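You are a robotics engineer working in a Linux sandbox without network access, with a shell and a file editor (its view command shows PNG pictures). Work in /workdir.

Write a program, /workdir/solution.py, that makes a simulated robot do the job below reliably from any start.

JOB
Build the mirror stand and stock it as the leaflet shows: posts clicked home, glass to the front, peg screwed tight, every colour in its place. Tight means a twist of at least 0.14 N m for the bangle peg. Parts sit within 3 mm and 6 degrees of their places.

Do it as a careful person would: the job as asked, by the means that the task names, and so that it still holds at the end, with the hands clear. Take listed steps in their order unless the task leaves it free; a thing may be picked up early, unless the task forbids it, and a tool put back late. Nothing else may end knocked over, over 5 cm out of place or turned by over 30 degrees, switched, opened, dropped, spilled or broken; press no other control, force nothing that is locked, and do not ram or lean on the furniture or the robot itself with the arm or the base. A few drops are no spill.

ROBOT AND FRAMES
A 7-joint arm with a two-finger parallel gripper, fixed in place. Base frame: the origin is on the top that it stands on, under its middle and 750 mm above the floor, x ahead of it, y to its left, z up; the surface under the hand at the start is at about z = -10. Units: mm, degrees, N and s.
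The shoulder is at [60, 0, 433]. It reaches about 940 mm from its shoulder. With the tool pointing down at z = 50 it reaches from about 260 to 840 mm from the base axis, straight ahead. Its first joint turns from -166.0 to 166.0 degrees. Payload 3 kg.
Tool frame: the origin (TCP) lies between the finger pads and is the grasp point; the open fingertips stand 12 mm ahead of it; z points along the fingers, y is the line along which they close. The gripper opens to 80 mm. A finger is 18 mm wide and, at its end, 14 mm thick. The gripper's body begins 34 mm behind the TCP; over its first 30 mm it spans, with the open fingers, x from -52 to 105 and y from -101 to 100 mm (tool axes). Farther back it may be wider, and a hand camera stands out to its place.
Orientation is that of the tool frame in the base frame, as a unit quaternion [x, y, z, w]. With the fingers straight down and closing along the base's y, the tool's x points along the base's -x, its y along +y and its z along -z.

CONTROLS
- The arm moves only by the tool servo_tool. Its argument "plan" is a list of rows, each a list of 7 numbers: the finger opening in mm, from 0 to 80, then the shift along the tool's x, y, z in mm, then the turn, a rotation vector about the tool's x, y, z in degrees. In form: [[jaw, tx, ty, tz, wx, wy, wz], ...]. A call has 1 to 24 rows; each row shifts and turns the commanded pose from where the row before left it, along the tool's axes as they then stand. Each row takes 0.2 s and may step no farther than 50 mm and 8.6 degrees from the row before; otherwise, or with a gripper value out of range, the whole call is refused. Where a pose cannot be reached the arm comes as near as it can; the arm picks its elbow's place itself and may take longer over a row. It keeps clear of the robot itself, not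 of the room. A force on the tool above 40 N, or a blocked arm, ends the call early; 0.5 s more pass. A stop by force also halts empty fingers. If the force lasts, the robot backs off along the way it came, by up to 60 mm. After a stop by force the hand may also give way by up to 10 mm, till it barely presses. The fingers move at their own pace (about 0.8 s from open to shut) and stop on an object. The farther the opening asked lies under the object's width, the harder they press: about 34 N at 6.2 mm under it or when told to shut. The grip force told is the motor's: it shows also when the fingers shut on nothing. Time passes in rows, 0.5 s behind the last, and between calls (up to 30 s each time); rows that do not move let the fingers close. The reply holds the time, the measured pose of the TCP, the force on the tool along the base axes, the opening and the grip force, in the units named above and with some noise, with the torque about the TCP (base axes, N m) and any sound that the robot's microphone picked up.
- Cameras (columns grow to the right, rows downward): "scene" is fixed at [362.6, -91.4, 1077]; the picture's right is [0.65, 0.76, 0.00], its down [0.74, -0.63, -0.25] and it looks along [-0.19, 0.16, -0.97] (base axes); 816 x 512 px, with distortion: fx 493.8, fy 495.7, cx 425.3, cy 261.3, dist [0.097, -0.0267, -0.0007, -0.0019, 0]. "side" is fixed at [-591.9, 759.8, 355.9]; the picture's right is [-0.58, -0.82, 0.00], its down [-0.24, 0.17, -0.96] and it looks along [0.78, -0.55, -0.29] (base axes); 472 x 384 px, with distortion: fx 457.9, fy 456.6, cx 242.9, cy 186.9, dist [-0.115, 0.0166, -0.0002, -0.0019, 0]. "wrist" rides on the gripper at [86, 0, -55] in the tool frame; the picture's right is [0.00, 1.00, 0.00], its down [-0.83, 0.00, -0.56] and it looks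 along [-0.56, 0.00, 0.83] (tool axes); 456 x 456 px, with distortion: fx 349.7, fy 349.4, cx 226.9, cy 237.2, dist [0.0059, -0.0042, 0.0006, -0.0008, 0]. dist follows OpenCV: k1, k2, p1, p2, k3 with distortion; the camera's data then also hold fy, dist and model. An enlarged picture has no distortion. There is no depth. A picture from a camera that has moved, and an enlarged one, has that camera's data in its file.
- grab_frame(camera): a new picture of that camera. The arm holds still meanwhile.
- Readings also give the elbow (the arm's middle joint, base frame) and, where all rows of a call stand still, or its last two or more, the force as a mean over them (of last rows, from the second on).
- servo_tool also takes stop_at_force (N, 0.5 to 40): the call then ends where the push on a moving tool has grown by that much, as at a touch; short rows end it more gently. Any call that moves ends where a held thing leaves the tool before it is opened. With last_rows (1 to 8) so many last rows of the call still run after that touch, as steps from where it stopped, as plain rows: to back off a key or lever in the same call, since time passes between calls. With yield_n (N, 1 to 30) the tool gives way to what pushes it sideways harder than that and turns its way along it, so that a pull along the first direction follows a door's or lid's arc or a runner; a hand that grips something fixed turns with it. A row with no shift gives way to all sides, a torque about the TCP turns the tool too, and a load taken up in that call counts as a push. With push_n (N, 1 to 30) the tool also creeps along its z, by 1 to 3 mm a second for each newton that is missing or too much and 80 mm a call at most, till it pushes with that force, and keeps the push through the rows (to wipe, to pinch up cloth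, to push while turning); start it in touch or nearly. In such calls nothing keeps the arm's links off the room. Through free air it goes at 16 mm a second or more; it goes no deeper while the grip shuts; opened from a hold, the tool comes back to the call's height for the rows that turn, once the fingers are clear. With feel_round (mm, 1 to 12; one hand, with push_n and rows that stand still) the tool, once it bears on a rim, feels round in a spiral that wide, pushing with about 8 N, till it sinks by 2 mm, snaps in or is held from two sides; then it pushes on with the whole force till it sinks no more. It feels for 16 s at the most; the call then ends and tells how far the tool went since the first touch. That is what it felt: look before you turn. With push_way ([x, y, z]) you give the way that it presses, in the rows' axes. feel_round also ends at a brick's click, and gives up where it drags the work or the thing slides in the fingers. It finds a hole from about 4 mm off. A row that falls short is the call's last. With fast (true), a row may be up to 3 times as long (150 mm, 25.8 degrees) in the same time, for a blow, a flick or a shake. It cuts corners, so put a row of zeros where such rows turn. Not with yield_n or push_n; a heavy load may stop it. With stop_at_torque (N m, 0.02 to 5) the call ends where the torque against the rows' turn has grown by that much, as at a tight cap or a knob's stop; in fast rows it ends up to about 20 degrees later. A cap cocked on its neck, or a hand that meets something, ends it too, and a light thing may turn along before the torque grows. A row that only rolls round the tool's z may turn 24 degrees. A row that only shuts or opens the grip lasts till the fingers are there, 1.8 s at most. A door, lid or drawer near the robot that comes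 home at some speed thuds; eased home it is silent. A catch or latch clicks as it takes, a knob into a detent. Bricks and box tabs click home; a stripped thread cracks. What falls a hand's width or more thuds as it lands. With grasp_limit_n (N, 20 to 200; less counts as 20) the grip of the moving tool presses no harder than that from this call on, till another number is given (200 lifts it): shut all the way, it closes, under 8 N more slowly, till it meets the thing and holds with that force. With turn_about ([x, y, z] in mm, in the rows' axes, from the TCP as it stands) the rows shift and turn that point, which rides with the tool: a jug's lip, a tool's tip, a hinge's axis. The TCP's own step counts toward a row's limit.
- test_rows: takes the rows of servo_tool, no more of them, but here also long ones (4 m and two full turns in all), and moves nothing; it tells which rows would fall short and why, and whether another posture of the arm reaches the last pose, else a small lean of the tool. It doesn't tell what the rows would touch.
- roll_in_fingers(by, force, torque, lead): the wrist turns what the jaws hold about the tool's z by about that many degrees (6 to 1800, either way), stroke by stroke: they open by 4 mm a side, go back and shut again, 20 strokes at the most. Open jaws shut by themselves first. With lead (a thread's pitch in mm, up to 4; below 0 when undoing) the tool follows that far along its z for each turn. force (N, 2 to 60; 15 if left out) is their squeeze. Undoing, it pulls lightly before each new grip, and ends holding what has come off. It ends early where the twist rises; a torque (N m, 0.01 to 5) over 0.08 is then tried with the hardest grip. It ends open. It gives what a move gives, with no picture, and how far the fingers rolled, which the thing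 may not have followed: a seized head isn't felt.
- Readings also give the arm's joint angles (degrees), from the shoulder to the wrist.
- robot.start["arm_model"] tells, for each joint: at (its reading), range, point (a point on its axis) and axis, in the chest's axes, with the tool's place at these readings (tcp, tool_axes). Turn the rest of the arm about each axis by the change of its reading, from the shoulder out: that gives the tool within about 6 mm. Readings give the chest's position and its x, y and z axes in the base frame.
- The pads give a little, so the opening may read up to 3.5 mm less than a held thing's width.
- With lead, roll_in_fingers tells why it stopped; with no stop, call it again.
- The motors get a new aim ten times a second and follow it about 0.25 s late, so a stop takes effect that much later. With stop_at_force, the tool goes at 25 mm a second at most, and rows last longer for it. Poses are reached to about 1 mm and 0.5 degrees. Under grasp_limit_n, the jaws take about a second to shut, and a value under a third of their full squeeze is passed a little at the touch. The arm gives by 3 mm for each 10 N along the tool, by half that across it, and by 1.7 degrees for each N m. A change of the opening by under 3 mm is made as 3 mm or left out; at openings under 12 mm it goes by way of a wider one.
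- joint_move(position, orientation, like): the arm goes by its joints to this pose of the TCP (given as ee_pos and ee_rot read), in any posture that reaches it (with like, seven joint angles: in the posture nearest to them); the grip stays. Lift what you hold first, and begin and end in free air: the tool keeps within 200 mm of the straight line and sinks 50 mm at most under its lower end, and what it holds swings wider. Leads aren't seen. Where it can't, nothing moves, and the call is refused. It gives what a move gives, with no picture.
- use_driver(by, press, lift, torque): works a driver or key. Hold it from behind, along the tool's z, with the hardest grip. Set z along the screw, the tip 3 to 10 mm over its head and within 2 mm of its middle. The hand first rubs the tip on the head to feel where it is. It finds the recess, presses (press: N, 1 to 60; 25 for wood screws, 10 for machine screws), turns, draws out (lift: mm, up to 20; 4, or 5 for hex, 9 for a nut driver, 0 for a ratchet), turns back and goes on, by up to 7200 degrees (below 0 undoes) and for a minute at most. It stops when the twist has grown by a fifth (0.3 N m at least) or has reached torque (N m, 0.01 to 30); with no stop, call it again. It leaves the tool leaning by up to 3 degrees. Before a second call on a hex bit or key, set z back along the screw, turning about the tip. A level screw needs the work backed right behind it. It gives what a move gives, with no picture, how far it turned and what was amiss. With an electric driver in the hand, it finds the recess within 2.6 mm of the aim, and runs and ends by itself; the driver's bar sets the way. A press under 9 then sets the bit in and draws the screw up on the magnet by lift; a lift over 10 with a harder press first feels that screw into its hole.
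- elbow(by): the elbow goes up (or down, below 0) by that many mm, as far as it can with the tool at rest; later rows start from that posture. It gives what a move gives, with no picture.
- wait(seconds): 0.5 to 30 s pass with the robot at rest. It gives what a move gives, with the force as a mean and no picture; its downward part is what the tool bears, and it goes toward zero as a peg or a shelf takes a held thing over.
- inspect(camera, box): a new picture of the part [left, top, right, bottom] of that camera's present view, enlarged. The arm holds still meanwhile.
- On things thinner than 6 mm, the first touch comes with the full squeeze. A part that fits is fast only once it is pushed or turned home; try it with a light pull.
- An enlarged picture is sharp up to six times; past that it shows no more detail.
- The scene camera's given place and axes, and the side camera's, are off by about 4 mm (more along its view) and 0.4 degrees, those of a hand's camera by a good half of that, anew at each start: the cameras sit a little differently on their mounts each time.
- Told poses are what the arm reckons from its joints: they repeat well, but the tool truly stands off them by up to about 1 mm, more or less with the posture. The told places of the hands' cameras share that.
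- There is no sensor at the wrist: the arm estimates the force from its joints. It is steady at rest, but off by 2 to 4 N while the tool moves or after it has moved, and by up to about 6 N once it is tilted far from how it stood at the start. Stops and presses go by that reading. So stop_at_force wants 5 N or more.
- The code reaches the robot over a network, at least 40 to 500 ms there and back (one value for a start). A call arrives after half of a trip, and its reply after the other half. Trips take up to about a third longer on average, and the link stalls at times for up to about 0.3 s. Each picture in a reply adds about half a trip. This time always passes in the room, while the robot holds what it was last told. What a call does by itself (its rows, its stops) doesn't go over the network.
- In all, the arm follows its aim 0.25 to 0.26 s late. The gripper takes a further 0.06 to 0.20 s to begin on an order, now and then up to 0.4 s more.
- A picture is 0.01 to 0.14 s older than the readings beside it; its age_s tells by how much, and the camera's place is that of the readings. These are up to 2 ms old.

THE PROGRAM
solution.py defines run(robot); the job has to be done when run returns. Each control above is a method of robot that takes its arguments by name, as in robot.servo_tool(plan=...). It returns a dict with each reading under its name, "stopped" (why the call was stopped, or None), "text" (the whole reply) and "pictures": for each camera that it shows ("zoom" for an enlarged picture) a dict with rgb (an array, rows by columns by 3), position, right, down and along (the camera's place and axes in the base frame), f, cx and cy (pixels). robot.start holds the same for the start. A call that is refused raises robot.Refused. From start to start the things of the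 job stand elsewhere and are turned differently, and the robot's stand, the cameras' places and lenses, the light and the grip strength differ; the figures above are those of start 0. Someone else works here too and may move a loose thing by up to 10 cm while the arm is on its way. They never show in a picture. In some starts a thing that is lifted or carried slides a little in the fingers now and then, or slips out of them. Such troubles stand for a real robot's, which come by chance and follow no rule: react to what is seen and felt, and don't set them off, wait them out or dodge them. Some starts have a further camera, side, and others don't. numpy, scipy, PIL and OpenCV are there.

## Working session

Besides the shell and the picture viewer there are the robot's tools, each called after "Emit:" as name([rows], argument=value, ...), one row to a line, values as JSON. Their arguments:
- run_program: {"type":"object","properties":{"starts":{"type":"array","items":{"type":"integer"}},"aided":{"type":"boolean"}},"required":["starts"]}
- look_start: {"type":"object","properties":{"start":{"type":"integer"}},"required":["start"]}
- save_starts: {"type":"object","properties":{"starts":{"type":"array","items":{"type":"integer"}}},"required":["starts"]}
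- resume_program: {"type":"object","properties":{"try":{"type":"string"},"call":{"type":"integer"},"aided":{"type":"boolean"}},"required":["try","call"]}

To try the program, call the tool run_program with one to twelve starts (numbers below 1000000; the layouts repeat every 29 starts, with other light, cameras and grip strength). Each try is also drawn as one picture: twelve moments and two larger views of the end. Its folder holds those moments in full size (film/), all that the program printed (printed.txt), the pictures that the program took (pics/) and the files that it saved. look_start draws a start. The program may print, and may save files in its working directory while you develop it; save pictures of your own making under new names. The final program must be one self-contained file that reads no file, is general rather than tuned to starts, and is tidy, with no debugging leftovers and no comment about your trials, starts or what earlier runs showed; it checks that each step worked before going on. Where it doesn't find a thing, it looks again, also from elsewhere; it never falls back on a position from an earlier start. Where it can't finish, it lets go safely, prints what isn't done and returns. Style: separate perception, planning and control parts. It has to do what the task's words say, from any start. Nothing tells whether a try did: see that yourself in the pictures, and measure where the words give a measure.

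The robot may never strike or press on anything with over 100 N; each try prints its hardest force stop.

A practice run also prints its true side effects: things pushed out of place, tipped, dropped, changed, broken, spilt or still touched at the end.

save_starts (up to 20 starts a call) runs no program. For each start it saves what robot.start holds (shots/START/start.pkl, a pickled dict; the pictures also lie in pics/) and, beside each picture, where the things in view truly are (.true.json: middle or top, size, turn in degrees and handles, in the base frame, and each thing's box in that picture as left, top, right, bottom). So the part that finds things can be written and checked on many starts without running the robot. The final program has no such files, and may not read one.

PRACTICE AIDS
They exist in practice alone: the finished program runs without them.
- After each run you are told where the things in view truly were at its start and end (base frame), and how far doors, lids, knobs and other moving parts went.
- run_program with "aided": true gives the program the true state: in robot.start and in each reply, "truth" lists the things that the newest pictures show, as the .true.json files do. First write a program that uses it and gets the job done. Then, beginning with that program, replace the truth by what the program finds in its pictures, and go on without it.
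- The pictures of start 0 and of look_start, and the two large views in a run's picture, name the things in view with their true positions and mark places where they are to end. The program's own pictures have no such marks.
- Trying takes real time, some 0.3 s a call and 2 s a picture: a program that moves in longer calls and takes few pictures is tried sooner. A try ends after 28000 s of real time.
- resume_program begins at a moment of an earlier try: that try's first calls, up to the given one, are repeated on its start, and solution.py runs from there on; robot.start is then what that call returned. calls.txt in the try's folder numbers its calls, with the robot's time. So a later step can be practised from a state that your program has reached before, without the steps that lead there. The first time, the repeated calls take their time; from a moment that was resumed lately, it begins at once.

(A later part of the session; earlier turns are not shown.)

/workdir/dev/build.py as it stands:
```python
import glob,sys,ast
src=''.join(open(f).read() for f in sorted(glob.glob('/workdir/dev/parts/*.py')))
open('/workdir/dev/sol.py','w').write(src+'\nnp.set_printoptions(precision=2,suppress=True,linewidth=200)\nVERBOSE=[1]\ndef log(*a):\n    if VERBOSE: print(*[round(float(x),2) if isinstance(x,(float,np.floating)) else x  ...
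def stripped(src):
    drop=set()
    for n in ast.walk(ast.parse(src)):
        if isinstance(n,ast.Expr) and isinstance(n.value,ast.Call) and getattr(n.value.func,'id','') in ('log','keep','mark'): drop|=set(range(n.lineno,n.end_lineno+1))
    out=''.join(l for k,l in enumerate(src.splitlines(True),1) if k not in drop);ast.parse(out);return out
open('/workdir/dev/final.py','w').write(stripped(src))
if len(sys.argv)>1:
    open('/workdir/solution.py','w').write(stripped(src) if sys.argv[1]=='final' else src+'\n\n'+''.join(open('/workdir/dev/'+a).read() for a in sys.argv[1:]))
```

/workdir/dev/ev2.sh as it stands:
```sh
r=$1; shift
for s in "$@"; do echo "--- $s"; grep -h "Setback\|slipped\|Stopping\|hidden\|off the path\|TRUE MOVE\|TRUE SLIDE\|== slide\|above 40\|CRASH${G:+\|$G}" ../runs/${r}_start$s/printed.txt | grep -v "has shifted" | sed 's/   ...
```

```bash
cd /workdir/dev && N=14 bash ev2.sh 068 253; ls /workdir/runs/068_start253 /workdir/runs/068_start253/film | head -40; tail -30 /workdir/runs/068_start253/printed.txt | cut -c1-220
```

```text
--- 253
Setback: the arm was stopped on its way
The second post has slipped out of the hand.
Setback: there is no way to move the second post
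Setback: there is no way to move the second post
Stopping: there is no way to move the second post
/workdir/runs/068_start253:
board.npy
calls.pkl
calls.txt
film
film.png
kept.pkl
pics
printed.txt
solution.py

/workdir/runs/068_start253/film:
00_0s.png
01_20s.png
02_43s.png
03_62s.png
04_99s.png
05_118s.png
06_147s.png
07_174s.png
08_223s.png
09_262s.png
10_329s.png
11_371s.png
Setback: the arm was stopped on its way
The second post has slipped out of the hand.
[177] tray shift False 0.47
[177] tray shift False 0.0
[177] relocate top rail 0.81 0.93 0.24
[177] relocate bangle peg 0.81 0.32 0.64
[177] spot second post 0.66 [447.31  50.91   8.18   0.16  -0.99   0.  ]
[177] MARK 338 s
Setback: there is no way to move the second post
[196] tray shift False 0.64
[196] tray shift False 0.0
[196] relocate mirror 0.59 1.2 0.61
[196] relocate top rail 0.67 0.78 0.14
[196] relocate bangle peg 0.77 0.5 1.06
[196] spot second post 0.72 [446.82  52.01   8.06  -0.16   0.99   0.  ]
[196] MARK 377 s
Setback: there is no way to move the second post
[215] by joints [ 103.54  -25.95  -88.75  137.02  -35.17   45.36 -180.42] [ 103.6  -27.   -88.7  136.9  -36.7   46.1 -179.4]
[216] tray shift False 0.67
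[216] tray shift False 0.0
[216] relocate mirror 0.61 0.84 0.37
[216] relocate top rail 0.71 0.58 0.09
[216] relocate bangle peg 0.81 0.41 0.13
[216] spot second post 0.7 [447.07  52.11   8.17  -0.16   0.99  -0.  ]
[216] MARK 417 s
Stopping: there is no way to move the second post
Not done: second post, mirror, top rail, bangle peg, brush holder, lipstick rack, red lipstick, pink lipstick, orange lipstick, purple lipstick, teal nail polish, yellow nail polish, bangle, black powder brush, white blu
[219] MARK 430 s
                                                                                                                                                                                                                            
open: ['second post', 'mirror', 'top rail'] 430 s
```

```bash
cd /workdir/dev && cut -c1-200 /workdir/runs/068_start253/printed.txt | head -90
```

```text
[4] layout 0.76
[13] by joints [  54.79  -21.26  -83.38  164.14  -50.54   23.75 -181.02] [  54.9  -21.5  -83.7  164.2  -50.8   23.7 -180.9]
[27] board view 0.93
[27] board view 0.89
[27] board view 0.9
[27] board view 0.87
[27] board view 0.91
[27] board view 0.91
[27] finger view 0.92
[27] finger view 0.86
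[27] calibration [ 1.96 -0.62 -4.17  0.22  0.08 -0.23 -0.   -0.01  0.03 -0.04 -0.07 -0.02 -0.02 -6.75 -0.66  2.13  0.76] 0.19
[27] board [ 329.11 -103.28   18.13] -87.24
[30] leaflet 0.7
[39] tray 0.64
[49] by joints [ 43.95 -34.71   3.46 166.38  26.75  52.56  69.54] [ 44.2 -34.7   3.2 166.4  26.4  52.5  69.7]
[50] tray 0.55
[50] spot first post 0.84 [259.66 244.66  76.79   0.    -0.     1.  ]
[50] spot second post 0.83 [233.24 298.08  76.77   0.     0.     1.  ]
[50] spot mirror 0.73 [348.97 289.69  64.83   0.    -0.     1.  ]
[50] spot top rail 0.86 [184.06 206.82  16.95   0.02   0.01   1.  ]
[50] spot bangle peg 0.91 [291.11 181.99  29.12   0.    -0.     1.  ]
[50] spot brush holder 0.84 [  87.99 -392.87   19.29    0.     -0.      1.  ]
[50] spot lipstick rack 0.88 [ 233.35 -444.39   17.03    0.     -0.      1.  ]
[50] spot red lipstick 0.69 [ 311.31 -462.02   39.05    0.     -0.      1.  ]
[50] spot pink lipstick 0.71 [ 315.29 -505.07   38.97    0.     -0.      1.  ]
[50] spot orange lipstick 0.76 [ 365.89 -488.26   38.92   -0.      0.      1.  ]
[50] spot purple lipstick 0.65 [ 291.73 -417.92   38.86   -0.     -0.      1.  ]
[50] spot teal nail polish 0.7 [ 345.02 -377.55   35.75    0.     -0.      1.  ]
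[50] spot yellow nail polish 0.69 [ 356.08 -436.29   35.64   -0.     -0.      1.  ]
[50] spot bangle 0.75 [ 437.54 -482.19   10.93    0.      0.      1.  ]
[50] spot black powder brush 0.69 [ 408.06 -364.71   63.85    0.01   -0.02    1.  ]
[50] spot white blusher brush 0.76 [ 419.02 -419.18   64.17   -0.01   -0.      1.  ]
[58] by joints [ -13.23   23.19  -12.1   166.43  -26.42   -0.3  -181.1 ] [ -13.1   23.3  -12.4  166.3  -27.1   -0.3 -180.5]
[65] at grasp False [-0.2  -0.42  0.77] [ 0.06 -0.03  0.22]
[85] slid [43.46  2.08  5.33] [36.96  1.78  0.  ] [5.99 0.29 0.  ] [-7.6 -0.1  0.9] 39.6
[98] board again 0.85 [-5.08 -0.36 -0.  ] -0.47
[98] MARK 212 s
[98] == first post 0.43 0.19 lean 7.0 [ -0.37   0.   124.98] h 0.0 [ 73.56  13.92 -21.55 165.83 -13.94   4.45 -49.12] [-35.7   18.92   7.77 150.27  13.73  14.95  46.05]
[102] check first post 0.82 0.84 [0.11 1.17 0.11] [ 0.   -0.05 -0.14]
[108] at grasp False [0.23 0.07 0.4 ] [0.04 0.13 0.31]
[109] grip 21.5 22 33.3 [-1.22 -0.52 -0.68]
[111] held 0.84 [ 0.4  -0.16 -0.48] [-0.05  0.37 -0.08]
[111] carry True 0
[115] board 0.83 [ 0.32 -0.33  0.  ] -0.15
[116] held 0.82 [ 0.32 -0.25 -0.28] [-0.12  0.5   0.05]
[119] above [-0.72 -0.34 15.07] [ 0.12  0.03 -0.13] [-0.3  0.4 -0.5]
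[120] sink False [-0.44  0.1   4.37] [0.1 0.5 0. ]
[121] sink False [-0.23  0.5   3.07] [ 1.   0.7 -0.1]
[122]   < servo_tool {'heard': 'snap'} 
[122] pressed [ 0.27 -0.29  0.57] [0.2 0.8 0.1] snap
[125] board 0.81 [ 0.49 -0.11  0.  ] -0.01
[126] check first post 0.79 0.62 [0.02 0.31 0.72] [ 0.02 -0.15 -0.29]
[126] placed first post True 0.79 0.33
[126] MARK 258 s
[126] == second post 0.08 0.06 lean 0.0 [  0.   0. 125.] h 0.0 [ 59.81  15.17   0.02 162.99   0.     1.91 -56.34] [ -1.98  14.96   0.   161.61   0.     3.43 -94.12]
[131] check second post 0.8 0.81 [-0.28  1.17  0.04] [-0.07 -0.01  1.39]
[137] at grasp False [ 0.35 -0.19 -0.03] [ 0.24 -0.42  0.02]
[138] grip 21.8 22 33.3 [0.36 0.99 0.08]
[140] held 0.8 [ 0.03 -0.07 19.49] [-0.37  0.57  0.01]
[140] SLID AT LIFT 19.49
[141] carry True 0
[145] board 0.83 [-0.12  0.91  0.  ] -0.01
[146] held 0.79 [ 0.06 -0.16  0.01] [-0.4  -0.25 -0.05]
[146] carry True 0
[146] carry True 0
[155]   < joint_move {} the held thing left the tool; the commanded pose is now the measured one
Setback: the arm was stopped on its way
The second post has slipped out of the hand.
[177] tray shift False 0.47
[177] tray shift False 0.0
[177] relocate top rail 0.81 0.93 0.24
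[177] relocate bangle peg 0.81 0.32 0.64
[177] spot second post 0.66 [447.31  50.91   8.18   0.16  -0.99   0.  ]
[177] MARK 338 s
Setback: there is no way to move the second post
[196] tray shift False 0.64
[196] tray shift False 0.0
[196] relocate mirror 0.59 1.2 0.61
[196] relocate top rail 0.67 0.78 0.14
[196] relocate bangle peg 0.77 0.5 1.06
[196] spot second post 0.72 [446.82  52.01   8.06  -0.16   0.99   0.  ]
[196] MARK 377 s
Setback: there is no way to move the second post
[215] by joints [ 103.54  -25.95  -88.75  137.02  -35.17   45.36 -180.42] [ 103.6  -27.   -88.7  136.9  -36.7   46.1 -179.4]
[216] tray shift False 0.67
[216] tray shift False 0.0
[216] relocate mirror 0.61 0.84 0.37
[216] relocate top rail 0.71 0.58 0.09
[216] relocate bangle peg 0.81 0.41 0.13
[216] spot second post 0.7 [447.07  52.11   8.17  -0.16   0.99  -0.  ]
```

View /workdir/runs/068_start253/film.png

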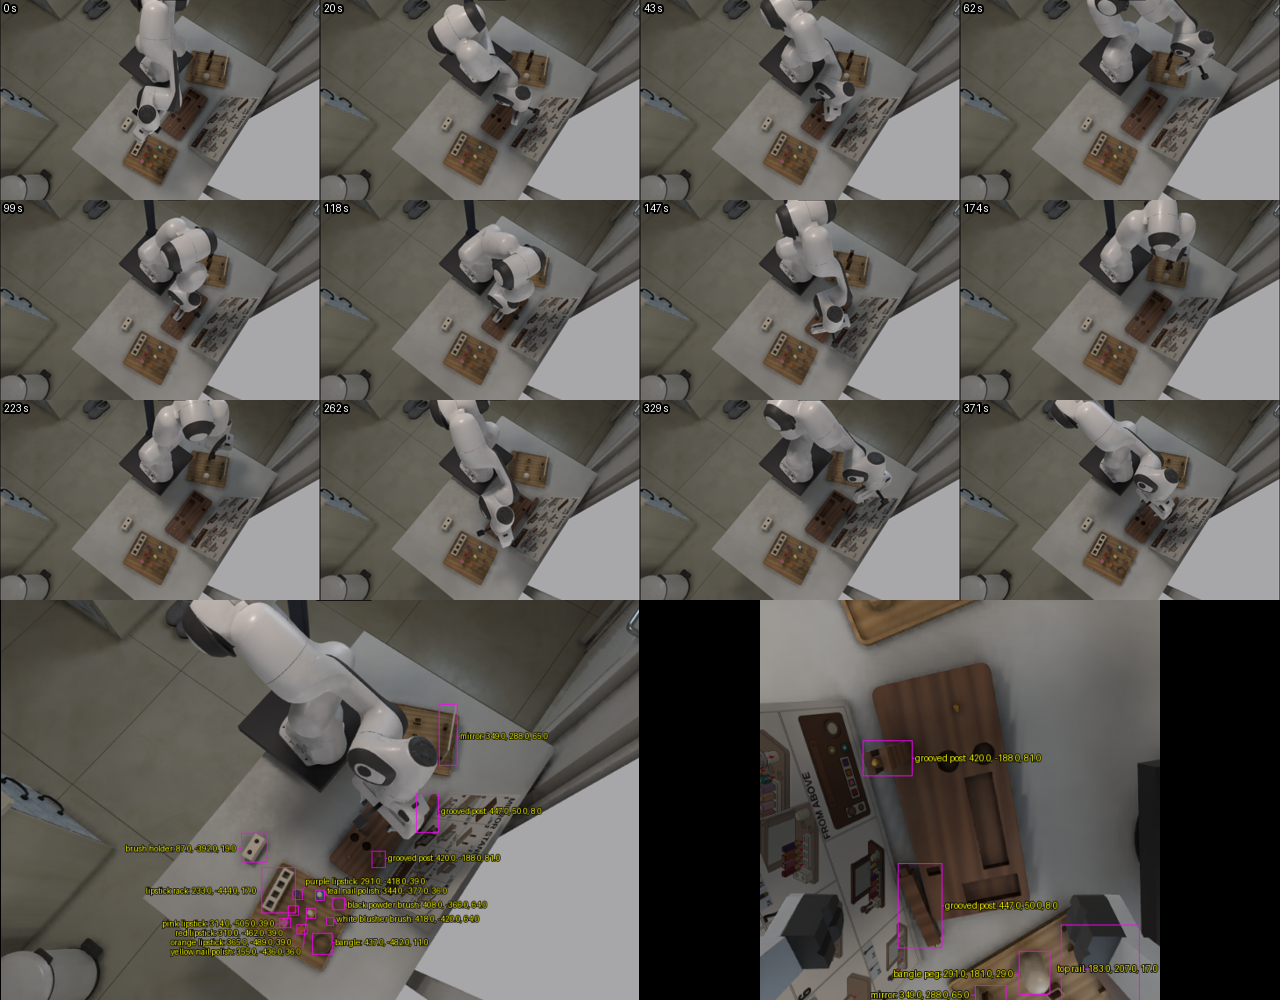

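```bash
cd /workdir/dev && cat dr.sh; (time bash dr.sh 68.253:x) 2>&1 | tail -20 | cut -c1-220; wc -l parts/*.py
```

```text
cd /workdir/dev; python3 build.py; export OMP_NUM_THREADS=1 OPENBLAS_NUM_THREADS=1
echo "$@" | xargs -n ${N:-1} -P 2 python3 drop.py 2>&1
  File "/workdir/dev/sol.py", line 2266, in plan_step
    plans.append((*plan_move(world, part), part))
                   ~~~~~~~~~^^^^^^^^^^^^^
  File "/workdir/dev/sol.py", line 1807, in plan_move
    best, takes = plan_transfer(world, part, part.T, seat, gives)
                  ~~~~~~~~~~~~~^^^^^^^^^^^^^^^^^^^^^^^^^^^^^^^^^^
  File "/workdir/dev/sol.py", line 1762, in plan_transfer
    takes = stations(world, part, present_seat(world, part, T), kind.grasps, True)
                                  ~~~~~~~~~~~~^^^^^^^^^^^^^^^^
  File "/workdir/dev/sol.py", line 1732, in present_seat
    depth, points = world.depth_in_seat(part, T), apply(T, part.kind.shape.edges.points)
                    ~~~~~~~~~~~~~~~~~~~^^^^^^^^^
  File "/workdir/dev/sol.py", line 717, in depth_in_seat
    off = apply(inv(seat.T), T[:3, 3])
                             ~^^^^^^^
TypeError: 'NoneType' object is not subscriptable

real	0m1.588s
user	0m1.344s
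sys	0m0.132s
   274 parts/10_geom.py
   550 parts/20_kit.py
   432 parts/30_view.py
    49 parts/32_layout.py
   178 parts/34_finder.py
   124 parts/50_plan.py
   466 parts/52_plan2.py
   200 parts/54_slide.py
   158 parts/60_control.py
   236 parts/62_eyes.py
   316 parts/64_hand.py
   115 parts/70_job.py
  3098 total
```

```bash
cd /workdir/dev && cat parts/50_plan.py
```

```text
# ====================================================================== planning

SHOULDER = np.array([60.0, 0.0, 433.0])
ARM_LINKS = ((0, 0, 0), (0, -90, 0), (0, 90, 316), (82.5, 90, 0), (-82.5, -90, 384), (0, 90, 0), (88, 90, 0))
JOINT_SIGN = np.array([1, 1, 1, -1, 1, -1, 1.0])
JOINT_ZERO = np.array([0, 0, 0, 0, 0, 180, 0.0])
JOINT_RANGE = np.array([(-164, 164), (-99, 99), (-164, 164), (6, 174), (-164, 164), (-33, 179), (-209, 119.0)])
STRAIGHT_ELBOW = 27.0
ARM_BALLS = np.array([  # link, place on it, radius
    (1, 0, -150, 0, 62), (1, 0, 0, 70, 60), (0, 0, -70, 0, 60), (2, 0, 0, -80, 60), (2, 82, 55, 0, 56),
    (3, 0, 0, 55, 56), (3, -82, 80, 0, 58), (4, 0, 0, -220, 58), (4, 0, 50, -170, 45), (4, 0, 85, -110, 35),
    (4, 0, 90, -55, 38), (4, 0, 82, 0, 50), (4, 0, 35, 0, 50), (4, 0, -8, 0, 52), (5, 45, 0, 0, 48),
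    (5, 88, 40, 0, 50), (5, 88, -15, 0, 50)], float)
FOREARM = slice(7, None)


def arm_frames(q):
    """The frames of the seven links and of the tool, for rows of joint angles."""
    angle = np.radians(np.atleast_2d(q) * JOINT_SIGN + JOINT_ZERO)
    T, frames = pose(*SHOULDER), []
    spin = np.tile(np.eye(4), (len(angle), 1, 1))
    for (a, alpha, d), c, s in zip(ARM_LINKS, np.cos(angle).T, np.sin(angle).T):
        spin[:, 0, 0], spin[:, 0, 1], spin[:, 1, 0], spin[:, 1, 1], spin[:, 2, 3] = c, -s, s, c, d
        T = T @ (pose(a) @ turn(x=alpha)) @ spin
        frames.append(T)
    return np.stack(frames + [T @ pose(0, 0, 207, 180)], 1)


def solve_joints(targets, seeds, steps=14):
    """Joint angles near the seeds that reach the tool poses; NaN where none are found."""
    q = np.array(np.broadcast_to(seeds, (len(targets), 7)), float)
    lost = np.isnan(q).any(1)
    q[lost] = JOINT_RANGE.mean(1)
    low, high = JOINT_RANGE[:, 0] + 0.5, JOINT_RANGE[:, 1] - 0.5
    low[3] = STRAIGHT_ELBOW + 8
    free = np.ones_like(q)
    for _ in range(steps):
        F = arm_frames(q)
        twist_left = Rotation.from_matrix(targets[:, :3, :3] @ F[:, 7, :3, :3].transpose(0, 2, 1)).as_rotvec()
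        error = np.hstack([targets[:, :3, 3] - F[:, 7, :3, 3], 250 * twist_left])
        if norm(error).max() < 0.1:
            break
        axes = F[:, :7, :3, 2] * JOINT_SIGN[:, None]
        Jt = np.concatenate([np.cross(axes, F[:, 7:, :3, 3] - F[:, :7, :3, 3]), 250 * axes], 2)
        W = Jt * free[..., None]
        dq = np.degrees(W @ np.linalg.solve(Jt.transpose(0, 2, 1) @ W + 60 * np.eye(6), error[..., None]))[..., 0]
        wanted = q + dq / np.maximum(abs(dq).max(1, keepdims=True) / 25, 1)
        q = np.clip(wanted, low, high)
        free = np.where(q == wanted, 1.0, 0.01)
    q[lost | (norm(error) > 0.5)] = np.nan
    return q


def all_postures(targets):
    """Postures for each tool pose, found by putting the wrist at many places round the tool's axis."""
    z = targets[:, None, :3, 2]
    back = SHOULDER - targets[:, None, :3, 3] + 207 * z
    outward = -unit(back - z * (back * z).sum(2, keepdims=True))
    angle = np.radians(np.tile(np.arange(-120, 121, 5.0), 2))[:, None]
    x6 = outward * np.cos(angle) + np.cross(z, outward) * np.sin(angle)
    R6 = np.stack(np.broadcast_arrays(x6, -z, np.cross(z, x6)), 3)
    vx, vy, vz = np.moveaxis(((back + 88 * x6)[:, :, None] @ R6)[:, :, 0], 2, 0)  # the shoulder, from the wrist
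    x7 = (-targets[:, None, None, :3, 0] @ R6)[:, :, 0]
    upper, fore = np.hypot(316, 82.5), np.hypot(384, 82.5)
    with np.errstate(invalid="ignore"):
        bend = np.arccos((vx ** 2 + vy ** 2 + vz ** 2 - upper ** 2 - fore ** 2) / (2 * upper * fore))
        q4 = -bend - np.arctan2(82.5, 316) - np.arctan2(82.5, 384)
        along = -384 - 316 * np.cos(q4) + 82.5 * np.sin(q4)
        q6 = np.arctan2(vx, vy) + np.repeat((1, -1), len(angle) // 2) * np.arccos(along / np.hypot(vx, vy))
    q5 = np.arctan2(vz, vx * np.cos(q6) - vy * np.sin(q6))
    wrist = Rotation.from_euler("YZY", np.nan_to_num(np.stack([-q4, q5, -q6], 2)).reshape(-1, 3)).as_matrix()
    R3 = R6 @ (wrist @ turn(x=90)[:3, :3]).transpose(0, 2, 1).reshape(R6.shape)
    q = np.concatenate([np.stack([np.arctan2(s * R3[..., 1, 2], s * R3[..., 0, 2]),
                                  s * np.arccos(np.clip(R3[..., 2, 2], -1, 1)),
                                  np.arctan2(s * R3[..., 2, 1], -s * R3[..., 2, 0]),
                                  q4, q5, q6, np.arctan2(x7[..., 2], x7[..., 0])], 2) for s in (1, -1)], 1)
    middle = JOINT_RANGE.mean(1)
    return middle + wrap((np.degrees(q) - JOINT_ZERO) * JOINT_SIGN - middle)


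def posture_cost(q):
    """Grows as joints near their ends, the arm stretches or the elbow swings out."""
    room = np.minimum(q - JOINT_RANGE[:, 0], JOINT_RANGE[:, 1] - q)
    cost = (ramp(room, np.array([25, 20, 25, 8, 25, 20, 30]), 0) ** 2).sum(-1) * 2.5
    cost += 3 * ramp(q[..., 3] - STRAIGHT_ELBOW, 40, 5) ** 2 + (q[..., 2] / 90) ** 2 + (q[..., 4] / 150) ** 2
    return np.where((room > (3, 3, 3, 0.4, 3, 3, 5)).all(-1), cost, np.inf)


def arm_clearance(q, obstacles):
    """The least gap of the links to the obstacles; gaps within the robot, which it minds itself, count fourfold."""
    q = np.atleast_2d(q)
    F = arm_frames(np.nan_to_num(q))
    links = F[:, ARM_BALLS[:, 0].astype(int)]
    balls = (links[..., :3, :3] @ ARM_BALLS[:, 1:4, None])[..., 0] + links[..., :3, 3]

    def gap(boxes, which):
        return (boxes.distance(balls[:, which].reshape(-1, 3)).reshape(len(q), -1) - ARM_BALLS[which, 4]).min(1)

    folded = norm(balls[:, :3, None] - balls[:, None, FOREARM]) - ARM_BALLS[:3, 4:] - ARM_BALLS[FOREARM, 4] - 18
    own = np.min([gap(STAND, slice(None)), gap(TRUNK, FOREARM), folded.min((1, 2)),
                  box_clearance(PALM, F[:, 7], STAND + GUARD, 15.0)], 0)
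    least = np.minimum(4 * own, gap(obstacles, FOREARM))
    return np.where(np.isnan(q).any(1), -1.0, least)


def postures(targets, obstacles, least_gap=6.0):
    """The best posture for each tool pose, and its cost (infinite where there is none)."""
    options = all_postures(np.asarray(targets).reshape(-1, 4, 4))
    plain = posture_cost(options)
    order = plain.argsort(1)
    rows = np.arange(len(options))
    best, cost = np.full((len(rows), 7), np.nan), np.full(len(rows), np.inf)
    for rank in (0, 1, 2, 3, 5, 7, 10, 14, 19):
        k = np.flatnonzero(plain[rows, order[:, rank]] + 0.1 < cost)
        if not len(k):
            break
        q = options[k, order[k, rank]]
        gap = arm_clearance(q, obstacles)
        trial = np.where(gap > least_gap, plain[k, order[k, rank]] + 2 * ramp(gap, 45, least_gap) ** 2, np.inf)
        better = trial < cost[k]
        best[k[better]], cost[k[better]] = q[better], trial[better]
    return best, cost
```

```bash
cd /workdir/dev && cat parts/52_plan2.py
```

```text
HOVER = 18.0  # height over a seat's entry at which a part is clear of it
BACK = 60.0  # the hand comes and goes this far in a straight line
DETOUR = 5.0  # the cost of setting a part down on its way


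class Station:
    """A grasp on a part at some place: the tool's pose, posture and opening, and where the empty hand is clear."""

    def __init__(self, grasp, tool, height, opening, way, q, cost):
        self.grasp, self.tool, self.height, self.opening, self.q, self.cost = grasp, tool, height, opening, q, cost
        self.clear = shifted(tool, way * BACK)


def swept_clearance(moving, poses, by, fixed, enough=3.0):
    stops = np.concatenate([shifted(poses, by * t) for t in (0.12, 0.3, 0.52, 0.76, 1)])
    return box_clearance(moving, stops, fixed, enough).reshape(5, -1).min(0)


def finger_room(tools, width, seat, taking, own, others, fixtures):
    """For each tool pose the best height over the seat and finger opening, with a cost."""
    best = np.tile([np.inf, 0, 0], (len(tools), 1))
    spares = (9, 6, 4, 2.8) if taking else (5, 2.8)
    openings = [min(80, max(14, width + 2 * spare)) for spare in spares]
    fit = [box_clearance(finger_boxes(opening), tools, own, 2.0) > 0.2 for opening in openings]
    for height in np.unique(np.append(np.arange(0, seat.sink, 2.0), seat.sink)):
        at = shifted(tools, UP * height)
        palm = np.zeros(len(at))
        hopeful = best[:, 0] > height / 12 + 0.15
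        palm[hopeful] = box_clearance(PALM, at[hopeful], others, 12.0)
        for spare, opening, fits in zip(spares, openings, fit):
            cost = 1.5 * ramp(palm, 12, 2) ** 2 + height / 12 + (6 / spare ** 2 if taking else 0.3 / spare)
            k = np.flatnonzero((palm > 2) & fits & (cost < best[:, 0]))
            fingers = finger_boxes(opening, width)
            gap, fixed = (box_clearance(fingers, at[k], boxes, 5.0) for boxes in (others, fixtures))
            cost = cost[k] + 0.8 * ramp(gap, 4, 0.5) ** 2 + ramp(fixed - gap, 0, 3)
            better = (gap > 0.5) & (cost < best[k, 0])
            best[k[better]] = np.column_stack([cost[better], np.tile((height, opening), (better.sum(), 1))])
    return best.T


def free_ways(tools, hand, own, others):
    """For each tool pose a direction in which the hand gets clear; NaN where there is none."""
    ways = np.full((len(tools), 3), np.nan)
    for up in (0, 1, 100, -0.3):
        k = np.flatnonzero(np.isnan(ways[:, 0]))
        way = unit(up * UP - tools[k, :3, 2])
        free = ((swept_clearance(hand, tools[k], way * BACK, others) > 0.5)
                & (swept_clearance(hand, tools[k], way * BACK, own) > -0.5))
        ways[k[free]] = way[free]
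    return ways


def stations(world, part, seat, options, taking):
    """The grasps with which a part can be taken from a seat, or let go there."""
    obstacles = world.obstacles(part)
    others = (obstacles + STAND).within(seat.T[:3, 3], 400)
    own = part.kind.shape.boxes.at(seat.T)
    found = []
    if swept_clearance(own, [pose()], UP * (seat.entry + HOVER), STAND)[0] < 2:
        return found
    if part.T is None:  # it is in the hand, so the fingers are known to fit it
        own = own.grown(-1.9)
    for width in {g.width for g in options}:
        group = np.array([g for g in options if g.width == width])
        tools = np.array([seat.T @ g.T for g in group])
        k = (tools[:, 2, 2] < 0.15) & (abs(tools[:, 2, 1]) < 0.4)
        group, tools = group[k], tools[k]
        costs, heights, openings = finger_room(tools, width, seat, taking, own, others, world.fixtures() + STAND)
        for opening in np.unique(openings[np.isfinite(costs)]):
            k = np.flatnonzero(np.isfinite(costs) & (openings == opening))
            at, rise = shifted(tools[k], UP * heights[k, None]), UP * (seat.entry + HOVER - heights[k, None])
            ways = free_ways(at, PALM + finger_boxes(opening), own, others)
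            free = ~np.isnan(ways[:, 0]) & (swept_clearance(PALM + finger_boxes(width), at, rise, others) > 0.5)
            if free.any():
                k, at, rise, ways = k[free], at[free], rise[free], ways[free]
                q, extra = postures_through(at, (ways * BACK, rise), obstacles)
                extra += costs[k] + 3 * abs(at[:, 2, 1])
                extra += [g.cost / 2 + world.mistrust(T) for g, T in zip(group[k], at)]
                if taking:
                    eyes = shifted(at, ways * BACK) @ CAMERA[:, 3]
                    extra += [3 * ramp(part.kind.shape.hidden(seat.T, eye[:3], others), 0.45, 0.8) for eye in eyes]
                elif seat.entry:
                    extra += [3 * DETOUR * g.shaky for g in group[k]]
                found += [Station(*row) for row in zip(group[k], at, heights[k], openings[k], ways, q, extra)
                          if np.isfinite(row[-1])]
    return found


def postures_through(tools, shifts, obstacles):
    """Postures at the tool poses from which the arm can also go by each of the shifts, and their costs."""
    ends = [tools] + [shifted(tools, by) for by in shifts]
    best, cost = np.full((len(tools), 7), np.nan), np.full(len(tools), np.inf)
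    k = np.arange(len(tools))
    for lead in ends:
        seed, least = postures(lead[k], obstacles)
        k, seed, least = k[np.isfinite(least)], seed[np.isfinite(least)], least[np.isfinite(least)]
        if len(k):
            qs = [solve_joints(end[k], seed) for end in ends]
            costs = [np.where(arm_clearance(q, obstacles) > 5, posture_cost(q), np.inf) for q in qs]
            trial = np.max([least] + costs, 0)
            better = trial < cost[k]
            best[k[better]], cost[k[better]] = qs[0][better], trial[better]
            k = k[trial > least + 1]
        if not len(k):
            break
    return best, cost


def cheapest_pair(takes, gives):
    cheapest = {s.grasp.family: s for s in sorted(gives, key=lambda s: -s.cost)}
    pairs = [(a.cost + cheapest[a.grasp.family].cost, a, cheapest[a.grasp.family])
             for a in takes if a.grasp.family in cheapest]
    return min(pairs, key=first, default=(np.inf, None, None))


def related(kind, found):
    families = {s.grasp.family for s in found}
    return [g for g in kind.grasps if g.family in families]


def present_seat(world, part, T):
    """The seat that a part at T has to be lifted out of; it cannot lie lower than what bears it."""
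    depth, points = world.depth_in_seat(part, T), apply(T, part.kind.shape.edges.points)
    sunk = 0.0 if depth else np.clip((world.floor(points) - points[:, 2]).max(), 0, 2.5)
    return Seat(raised(T, sunk), depth or part.kind.stand * (T[2, 2] > 0.9))


def free_places(world, part, attitudes, near):
    """Seats on the table, tray or board where a part has room, handiest first."""
    places = [world.parts_tray @ pose(x, y) for x in (-70, 0, 70) for y in (-48, 0, 48)]
    places += [world.board @ pose(x, y, -BOARD_THICKNESS) for x in range(-550, 551, 100) for y in (-125, -215, -305)]
    places += [world.board @ pose(x, y) for x, y in ((-50, 12), (10, 12), (135, 20), (-140, 48), (0, 30))]
    places = np.array([T @ A for T in places for A in attitudes])
    room = box_clearance(part.kind.shape.boxes, shifted(places, 12 * UP), world.obstacles(part) + STAND)
    level = box_clearance(part.kind.shape.boxes.grown(1.0), shifted(places, 3.5 * UP), world.fixtures())
    places = sorted(places[(room > 9) & (level > 0) & world.over_table(places[:, :3, 3])],
                    key=lambda T: abs(norm(T[:2, 3] - SHOULDER[:2]) - 430) + 0.3 * apart(T, near)[0])
    return [Seat(T, 0.0, 1.0) for T in places]


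def resting_places(world, part, near):
    """Seats where a part can be stood upright in order to take it anew."""
    if part.kind.stand:
        taken = np.array([p.T[:3, 3] for p in world.parts.values() if p is not part and p.T is not None])
        empty = [T for T in world.stands(part) if norm(taken - T[:3, 3]).min() > 15]
        return [Seat(T, part.kind.stand, part.kind.stand - 18) for T in empty]
    return free_places(world, part, [pose(yaw=a) for a in ((0,) if part.kind.round else (0, 45, 90, 135))], near)[:12]


def plan_transfer(world, part, T, seat, gives):
    """How to take a part at T, and where to let go: at its seat, or first upright at a resting place."""
    kind = part.kind
    takes = stations(world, part, present_seat(world, part, T), kind.grasps, True)
    best = (*cheapest_pair(takes, gives), seat)
    if takes and gives:
        least = DETOUR + min(s.cost for s in takes) + min(s.cost for s in gives)
        for rest in resting_places(world, part, T) if best[0] > least + 1.5 else ():
            cost, take, give = cheapest_pair(takes, stations(world, part, rest, related(kind, takes), False))
            if cost + DETOUR < best[0]:
                cost += DETOUR + cheapest_pair(stations(world, part, rest, related(kind, gives), True), gives)[0]
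                best = min(best, (cost, take, give, rest), key=first)
            if best[0] < least + 2.5:
                break
    return best, takes


def roll_range(tool, q, obstacles):
    """How far the hand is free to roll back and forth about its axis."""
    hand, limits = PALM + finger_boxes(56), []
    for angles in np.outer((-1, 1), np.arange(0, 121, 5.0)):
        free = box_clearance(hand, [tool @ pose(yaw=a) for a in angles], obstacles + STAND, 8.0) > 6
        free &= (q[6] + angles > JOINT_RANGE[6, 0] + 5) & (q[6] + angles < JOINT_RANGE[6, 1] - 5)
        limits.append(angles[max(np.cumprod(free).sum() - 1, 0)])
    return limits


def giving_stations(world, part, seat, options):
    """The stations at a seat; at a thread the hand has to stand along it and have room for its strokes."""
    if not seat.threaded:
        return stations(world, part, seat, options, False)
    found = stations(world, part, seat, [g for g in options if g.lean < 3 and norm(g.T[:2, 3]) < 3], False)
    obstacles = world.obstacles(part).within(seat.T[:3, 3], 300)
    for station in found:
        station.cost += 100 / max(np.ptp(roll_range(station.tool, station.q, obstacles)), 1)
    return found


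def plan_release(world, part, grasp, seat):
    """The best station at which a part can be let go as it is held, or None."""
    options = [Grasp(pose(yaw=a) @ grasp.T, grasp.width) for a in part.kind.turns]
    return min(giving_stations(world, part, seat, options), key=lambda station: station.cost, default=None)


def plan_move(world, part):
    """The next move that brings a part toward its seat: (cost, station to take, station to give, seat)."""
    seat = world.seat(part)
    gives = giving_stations(world, part, seat, part.kind.grasps)
    best, takes = plan_transfer(world, part, part.T, seat, gives)
    if takes and gives and best[0] > 3 * DETOUR and part.T[2, 2] < 0.5:
        lying = ON_END.get(part.kind, part.T)
        lying = shifted(lying, -apply(lying, part.kind.middle))
        lying = raised(lying, -part.kind.shape.edges.at(lying).points[:, 2].min())
        for rest in free_places(world, part, [pose(yaw=a) @ lying for a in range(0, 360, 60)], part.T)[:18]:
            cost, take, give = cheapest_pair(takes, stations(world, part, rest, related(part.kind, takes), False))
            if cost + DETOUR < best[0]:
                cost += DETOUR + plan_transfer(world, part, rest.T, seat, gives)[0][0]
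                if cost < best[0]:
                    return cost, take, give, rest
    return best


ROOMY = 18.0  # the gap kept on the way from place to place
ABOVE_LOOSE_THINGS = 140.0  # and the height over the table


def joint_line(a, b, step=3.0):
    return np.linspace(a, b, 2 + int(abs(b - a).max() / step))


def exits(q, each_gap):
    """Paths that lead from a posture up into free air, each with a cost; the plainest ones come first."""
    tool = arm_frames(q)[0, 7]
    out = unit((tool[:3, 3] - SHOULDER) * (1, 1, 0))
    side, back = np.cross(UP, out), -tool[:3, 2]
    least = np.minimum(4.0, each_gap(q) - 0.7)
    lengths = np.append([7, 14], np.arange(25.0, 330, 20))
    ways = [UP, UP + back, UP + 0.4 * out, UP - out, UP + side, UP - side, back, UP + out, UP - 3 * out,
            UP + 3 * side, UP - 3 * side, UP + 3 * out]
    for n, (lean, way) in enumerate(itertools.product((0, 0.15, -0.15), ways)):
        tools = np.array([turn(*side * lean * d) @ tool for d in lengths])
        tools[:, :3, 3] = tool[:3, 3] + unit(way) * lengths[:, None]
        path = np.vstack([q, solve_joints(tools, q)])
        gaps = each_gap(path)
        reached = np.cumprod((gaps > least).all(0) & (abs(np.diff(path, axis=0, prepend=q[None])).max(1) < 30))
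        gap = gaps.min(0)
        found = [(lengths[k - 1] + 10 * n, path[:k + 1])
                 for k in (4, 6, 8, 11, 14, 18) if reached[k] and gap[k] > ROOMY]
        if n == 0 and gap[0] > ROOMY:
            found.insert(0, (0.0, path[:1]))
        for cost, path in found[::-2]:
            heading = yaw_of(shifted(arm_frames(path[-1])[0, 7], -SHOULDER), 3)
            high = np.array([np.clip(heading, -150, 110), -12, 0, 128, 0, 64, path[-1, 6]])
            onward = joint_line(path[-1], high)
            if each_gap(onward).min() > ROOMY:
                found.append((cost + 400, np.vstack([path, onward])))
        yield found


def wander(ups, downs, gaps):
    """Lets two sets of paths grow toward random postures till two of them join; None if they do not."""
    random, sides = np.random.default_rng(0), (ups, downs)
    ends = np.array([ups[0][0], downs[0][0]])
    least = min(10, gaps(ups[-1][-1])[0] - 0.7, gaps(downs[-1][-1])[0] - 0.7)

    def grow(paths, toward):
        path = min(paths, key=lambda path: norm(path[-1] - toward))
        line = joint_line(path[-1], toward, 1.5)
        free = np.cumprod(gaps(line) > least).sum()
        paths.append(np.vstack([path, line if free == len(line) else line[:2 * free // 3]]))
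        return free == len(line)

    for n in range(300):
        between = random.uniform(*np.sort(ends, 0)) - (0, 25, 0, 15, 0, -20, 0)
        grow(sides[n % 2], np.clip(between + random.normal(0, 25, 7), *(JOINT_RANGE + (8, -8)).T))
        if grow(sides[1 - n % 2], sides[n % 2][-1][-1]):
            return np.vstack([ups[-1], downs[-1][::-1]])
    return None


def shortened(path, passable):
    """A path with its longest stretch that can be gone straight made so."""
    marks = np.linspace(0, len(path) - 1, 14).astype(int)
    for a, b in sorted(itertools.combinations(marks, 2), key=lambda pair: pair[0] - pair[1]):
        line = joint_line(path[a], path[b])
        if passable(line):
            return np.vstack([path[:a], line, path[b + 1:]])
    return path


SAG = 17.0  # so far a thing may slide down in the fingers
OUTS, RISES = np.arange(-4, 8) * 22.0, np.arange(13) * 20.0  # how far a load may be led off its plain way
PLAIN = (4, 0)  # where in those it is on that way


def carrying_lattice(start, goal, upright, lean):
    """Tool poses round the way between two postures, by stage, shift outward and rise; they may lean as they rise."""
    tools = arm_frames(joint_line(start, goal))[:, 7]
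    A, B, D = tools[0], tools[-1], tools[-1] @ inv(tools[0])
    spin = sum(rotvec(b @ inv(a))[2] for a, b in zip(tools, tools[1:]))
    spin += wrap(np.degrees(np.arctan2(D[1, 0] - D[0, 1], D[0, 0] + D[1, 1])) - spin)
    headings = np.unwrap([yaw_of(shifted(T, -SHOULDER), 3) for T in tools], period=360)[[0, -1]]
    ends = [(heading, norm((T[:3, 3] - SHOULDER)[:2]), T[2, 3], t) for heading, T, t in zip(headings, (A, B), (0, 1))]
    stages = np.linspace(*ends, 3 + int(max(np.ptp(headings) / 3.5, abs(goal - start).max() / 9, apart(A, B)[0] / 25)))
    lattice = np.zeros((len(stages), len(OUTS), len(RISES), 4, 4))
    for poses, (heading, radius, z, t) in zip(lattice, stages):
        frame = pose(*SHOULDER[:2], z, heading)
        if upright:
            attitude = pose(yaw=t * spin) @ blend(A, pose(yaw=-spin) @ B, t)
        else:
            attitude = arm_frames(start + t * (goal - start))[0, 7]
        poses[:] = [turn(*frame[:3, 1] * lean * rise) @ attitude for rise in RISES]
        poses[..., :3, 3] = apply(frame, [[(radius + out, 0, rise) for rise in RISES] for out in OUTS])
    return lattice


def lattice_risks(world, lattice, seeds, hand, load):
    """The postures at a lattice's poses, and the risk of a way through each: it grows with the height of a fall."""
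    fixed, haunts = world.obstacles(), world.haunts()
    sagged = load + load.at(pose(*-SAG * lattice[-1][PLAIN][2, :3]))
    q, gap, risk = np.zeros((*lattice.shape[:3], 7)), *np.zeros((2, *lattice.shape[:3]))
    for k, seed in enumerate(seeds):
        tools = lattice[k].reshape(-1, 4, 4)
        joints, places = solve_joints(tools, seed), tools[:, :3] @ (*load.corners().mean(0), 1)
        near = fixed.within(places.mean(0), 480)
        gaps = np.minimum(box_clearance(hand + sagged, tools, near + STAND + TRUNK), arm_clearance(joints, near))
        behind = apply(inv(world.board), places)[:, 1] > 45
        remote = behind | ~world.over_table(places) | STAND.hide(places, -1e5 * UP)
        q[k].flat, gap[k].flat = joints, gaps
        risk[k].flat = ((places[:, 2] - world.table) / 100 * (1 + 0.5 * remote) + 3 * ramp(gaps, 28, 10) ** 2
                        + 3 * (box_clearance(hand + load, tools, haunts) < 12)
                        + np.minimum(posture_cost(joints), 9) / 6)
    least, stage = np.full(gap.shape, 13.0), np.arange(len(q))[:, None, None]
    for end in (0, len(q) - 1):  # next to the ends it may be as tight as it is there
        aside = norm(lattice[..., :2, 3] - lattice[end][PLAIN][:2, 3]) + 10 * abs(stage - end)
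        least = np.minimum(least, min(4, gap[end][PLAIN] - 0.7) + aside / 6)
    return q, np.where(gap > least, risk, np.inf)


def safest_way(q, places, risk, free):
    """The joint path of least risk through a lattice whose every link is free, or None."""
    index, links = np.arange(risk.size).reshape(risk.shape), []
    beyond = np.pad(index, 1, constant_values=-1)
    q, places, risk = q.reshape(-1, 7), places.reshape(-1, 3), risk.ravel()
    for shift in itertools.product((0, -1), (-1, 0, 1), (-1, 0, 1)):
        a, b = index.ravel(), np.roll(beyond, shift, (0, 1, 2))[1:-1, 1:-1, 1:-1].ravel()
        k = (b >= 0) & (a != b) & np.isfinite(risk[a] + risk[b]) & (abs(q[a] - q[b]).max(1) < 20)
        a, b = a[k], b[k]
        links.append((np.hypot(norm(places[a] - places[b]), norm(q[a] - q[b])) * (risk[a] + risk[b]), a, b))
    costs, a, b = map(np.concatenate, zip(*links))
    graph = sparse.csr_matrix((costs, (a, b)), (risk.size,) * 2)
    for _ in range(12):
        before, way = dijkstra(graph, indices=index[0][PLAIN], return_predecessors=True)[1], [index[-1][PLAIN]]
        while before[way[0]] >= 0:
            way.insert(0, before[way[0]])
        lines = {link: joint_line(*q[list(link)], 1.5) for link in zip(way, way[1:])}
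        barred = [link for link, line in lines.items() if not free(line)]
        if not barred:
            return np.vstack([q[way[0]]] + [line[1:] for line in lines.values()]) if lines else None
        for link in barred:
            graph[link] = np.inf
    return None


def plan_carry(world, start, goal, hand, load):
    """Joint angles that carry a load low, over the open table and, if it can be, upright; None if there are none."""
    fixed = world.obstacles() + STAND + TRUNK

    def gap(path):
        return box_clearance(hand + load, arm_frames(path)[:, 7], fixed).min()

    least = min(3, gap(np.array([start, goal])) - 1)
    for upright, lean in ((True, 0), (True, 0.15), (False, 0), (False, 0.15), (True, -0.15), (False, -0.15)):
        lattice = carrying_lattice(start, goal, upright, lean)
        q, risk = lattice_risks(world, lattice, np.linspace(start, goal, len(lattice)), hand, load)
        path = safest_way(q, lattice[..., :3, 3], risk, lambda line: gap(line) > least)
        if path is not None:
            log('carry', upright, lean)
            return path
    return None


def plan_path(world, start, goal, hand, load):
    """Joint angles from one posture to another that keep the arm, the hand and its load clear of everything."""
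    obstacles = world.obstacles()
    corners = (hand + load).corners()

    def each_gap(path):
        tools = arm_frames(np.nan_to_num(path))[:, 7]
        pairs = itertools.product((hand, load), (obstacles, STAND + TRUNK))
        gaps = [box_clearance(moving, tools, fixed) for moving, fixed in pairs]
        return np.array(gaps + [arm_clearance(path, obstacles)])

    def gaps(path):
        return each_gap(path).min(0)

    def short_and_free(path):
        A, B = arm_frames(path[[0, -1]])[:, 7]
        return (len(path) < 8 and norm(apply(A, corners) - apply(B, corners)).max() < 40
                and gaps(path).min() > min(10, *gaps(path[[0, -1]]) - 1))

    def passable(path):
        if short_and_free(path):
            return True
        tools = arm_frames(path)[:, 7]
        lowest = (tools[:, 2, :3] @ corners.T + tools[:, 2, 3:]).min()
        return lowest > world.table + ABOVE_LOOSE_THINGS and gaps(path[::4]).min() > ROOMY and gaps(path).min() > ROOMY

    if len(load.T) and not short_and_free(joint_line(start, goal)):
        path = plan_carry(world, start, goal, hand, load)
        if path is not None:
            return path
    if passable(joint_line(start, goal)):
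        return joint_line(start, goal)
    ups, downs = [], []
    for new_ups, new_downs in zip(exits(start, each_gap), exits(goal, each_gap)):
        pairs = [*itertools.product(new_ups, downs + new_downs), *itertools.product(ups, new_downs)]
        for (_, up), (_, down) in sorted(pairs, key=lambda pair: pair[0][0] + pair[1][0]):
            across = joint_line(up[-1], down[-1])
            if passable(across):
                return np.vstack([up, across, down[::-1]])
        ups, downs = ups + new_ups, downs + new_downs
    path = wander([path for _, path in ups] or [start[None]], [path for _, path in downs] or [goal[None]], gaps)
    log('wander', path is not None)
    return None if path is None else shortened(path, passable)


def comes_through(world, q, tools, planned):
    """Whether the arm, led by its tool alone, stays clear and ends in a posture about as good as the planned one."""
    path = [q]
    for tool in tools:
        path.append(solve_joints(tool[None], path[-1])[0])
    gaps = arm_clearance(np.array(path), world.obstacles())
    return gaps.min() > min(3, gaps[0] - 1) and posture_cost(path[-1]) < posture_cost(planned) + 1.2


def legs(world, path, load):
    """Splits a path into short swings by the joints and stretches where it is too tight for those."""
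    tools = arm_frames(path)[:, 7]
    roomy = box_clearance(load, tools, world.obstacles() + STAND + TRUNK) > ROOMY

    def swings(a, b):
        share = np.append(0, np.cumsum(norm(np.diff(path[a:b + 1], axis=0))))[:, None]
        straight = arm_frames(path[a] + share / max(share[-1, 0], 1e-9) * (path[b] - path[a]))[:, 7]
        stray = abs((straight - tools[a:b + 1]) * (100, 100, 100, 1)).max()
        return roomy[a:b + 1].all() and stray < 6 and abs(path[b] - path[a]).max() < 42

    a = 0
    while a < len(path) - 1:
        b, swing = a + 1, swings(a, a + 1)
        while b < len(path) - 1 and (swings(a, b + 1) if swing else not swings(b, b + 1)):
            b += 1
        yield path[a:b + 1], swing
        a = b


def plan_view(world, now, points, distance, earlier=(), slant=20.0, load=Boxes(), ignore=()):
    """A posture from which the wrist camera sees the points, unlike the earlier camera poses."""
    target = points.mean(0)
    obstacles = world.obstacles()
    options = [(tilt, d, pose(*target, yaw) @ DOWN @ turn(y=34 - tilt) @ CAMERA @ pose(z=-d))
               for yaw in range(0, 360, 20) for tilt in (-15, 0, 15, 30, 42) for d in distance * np.array([1, 1.3])]
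    cameras = np.array([C for _, _, C in options])
    cameras[:, :3, 3] = target - cameras[:, :3, 2] * np.array([d for _, d, _ in options])[:, None]
    tools = cameras @ inv(CAMERA)
    q, cost = postures(tools, obstacles, 25.0)
    cost[box_clearance(PALM + finger_boxes(80) + load, tools, obstacles + STAND, 40.0) < 35] = np.inf
    cost += [abs(tilt - slant) / 25 + 3 * (d / distance - 1) for tilt, d, _ in options]
    blinds = world.obstacles(*ignore).grown(-1.0) + STAND + TRUNK
    for k in np.flatnonzero(np.isfinite(cost)):
        cost[k] += 5 * blinds.hide(points, cameras[k, :3, 3]).mean()
        cost[k] += abs(q[k] - now).max() / 150 + world.mistrust(tools[k])
        cost[k] += sum(3 * ramp(norm(rotvec(inv(C) @ cameras[k])), 80, 0)
                       + 2 * ramp(angle_between(C[:3, 2], cameras[k, :3, 2]), 30, 0) for C in earlier)
    return q[cost.argmin()] if np.isfinite(cost.min()) else None
```

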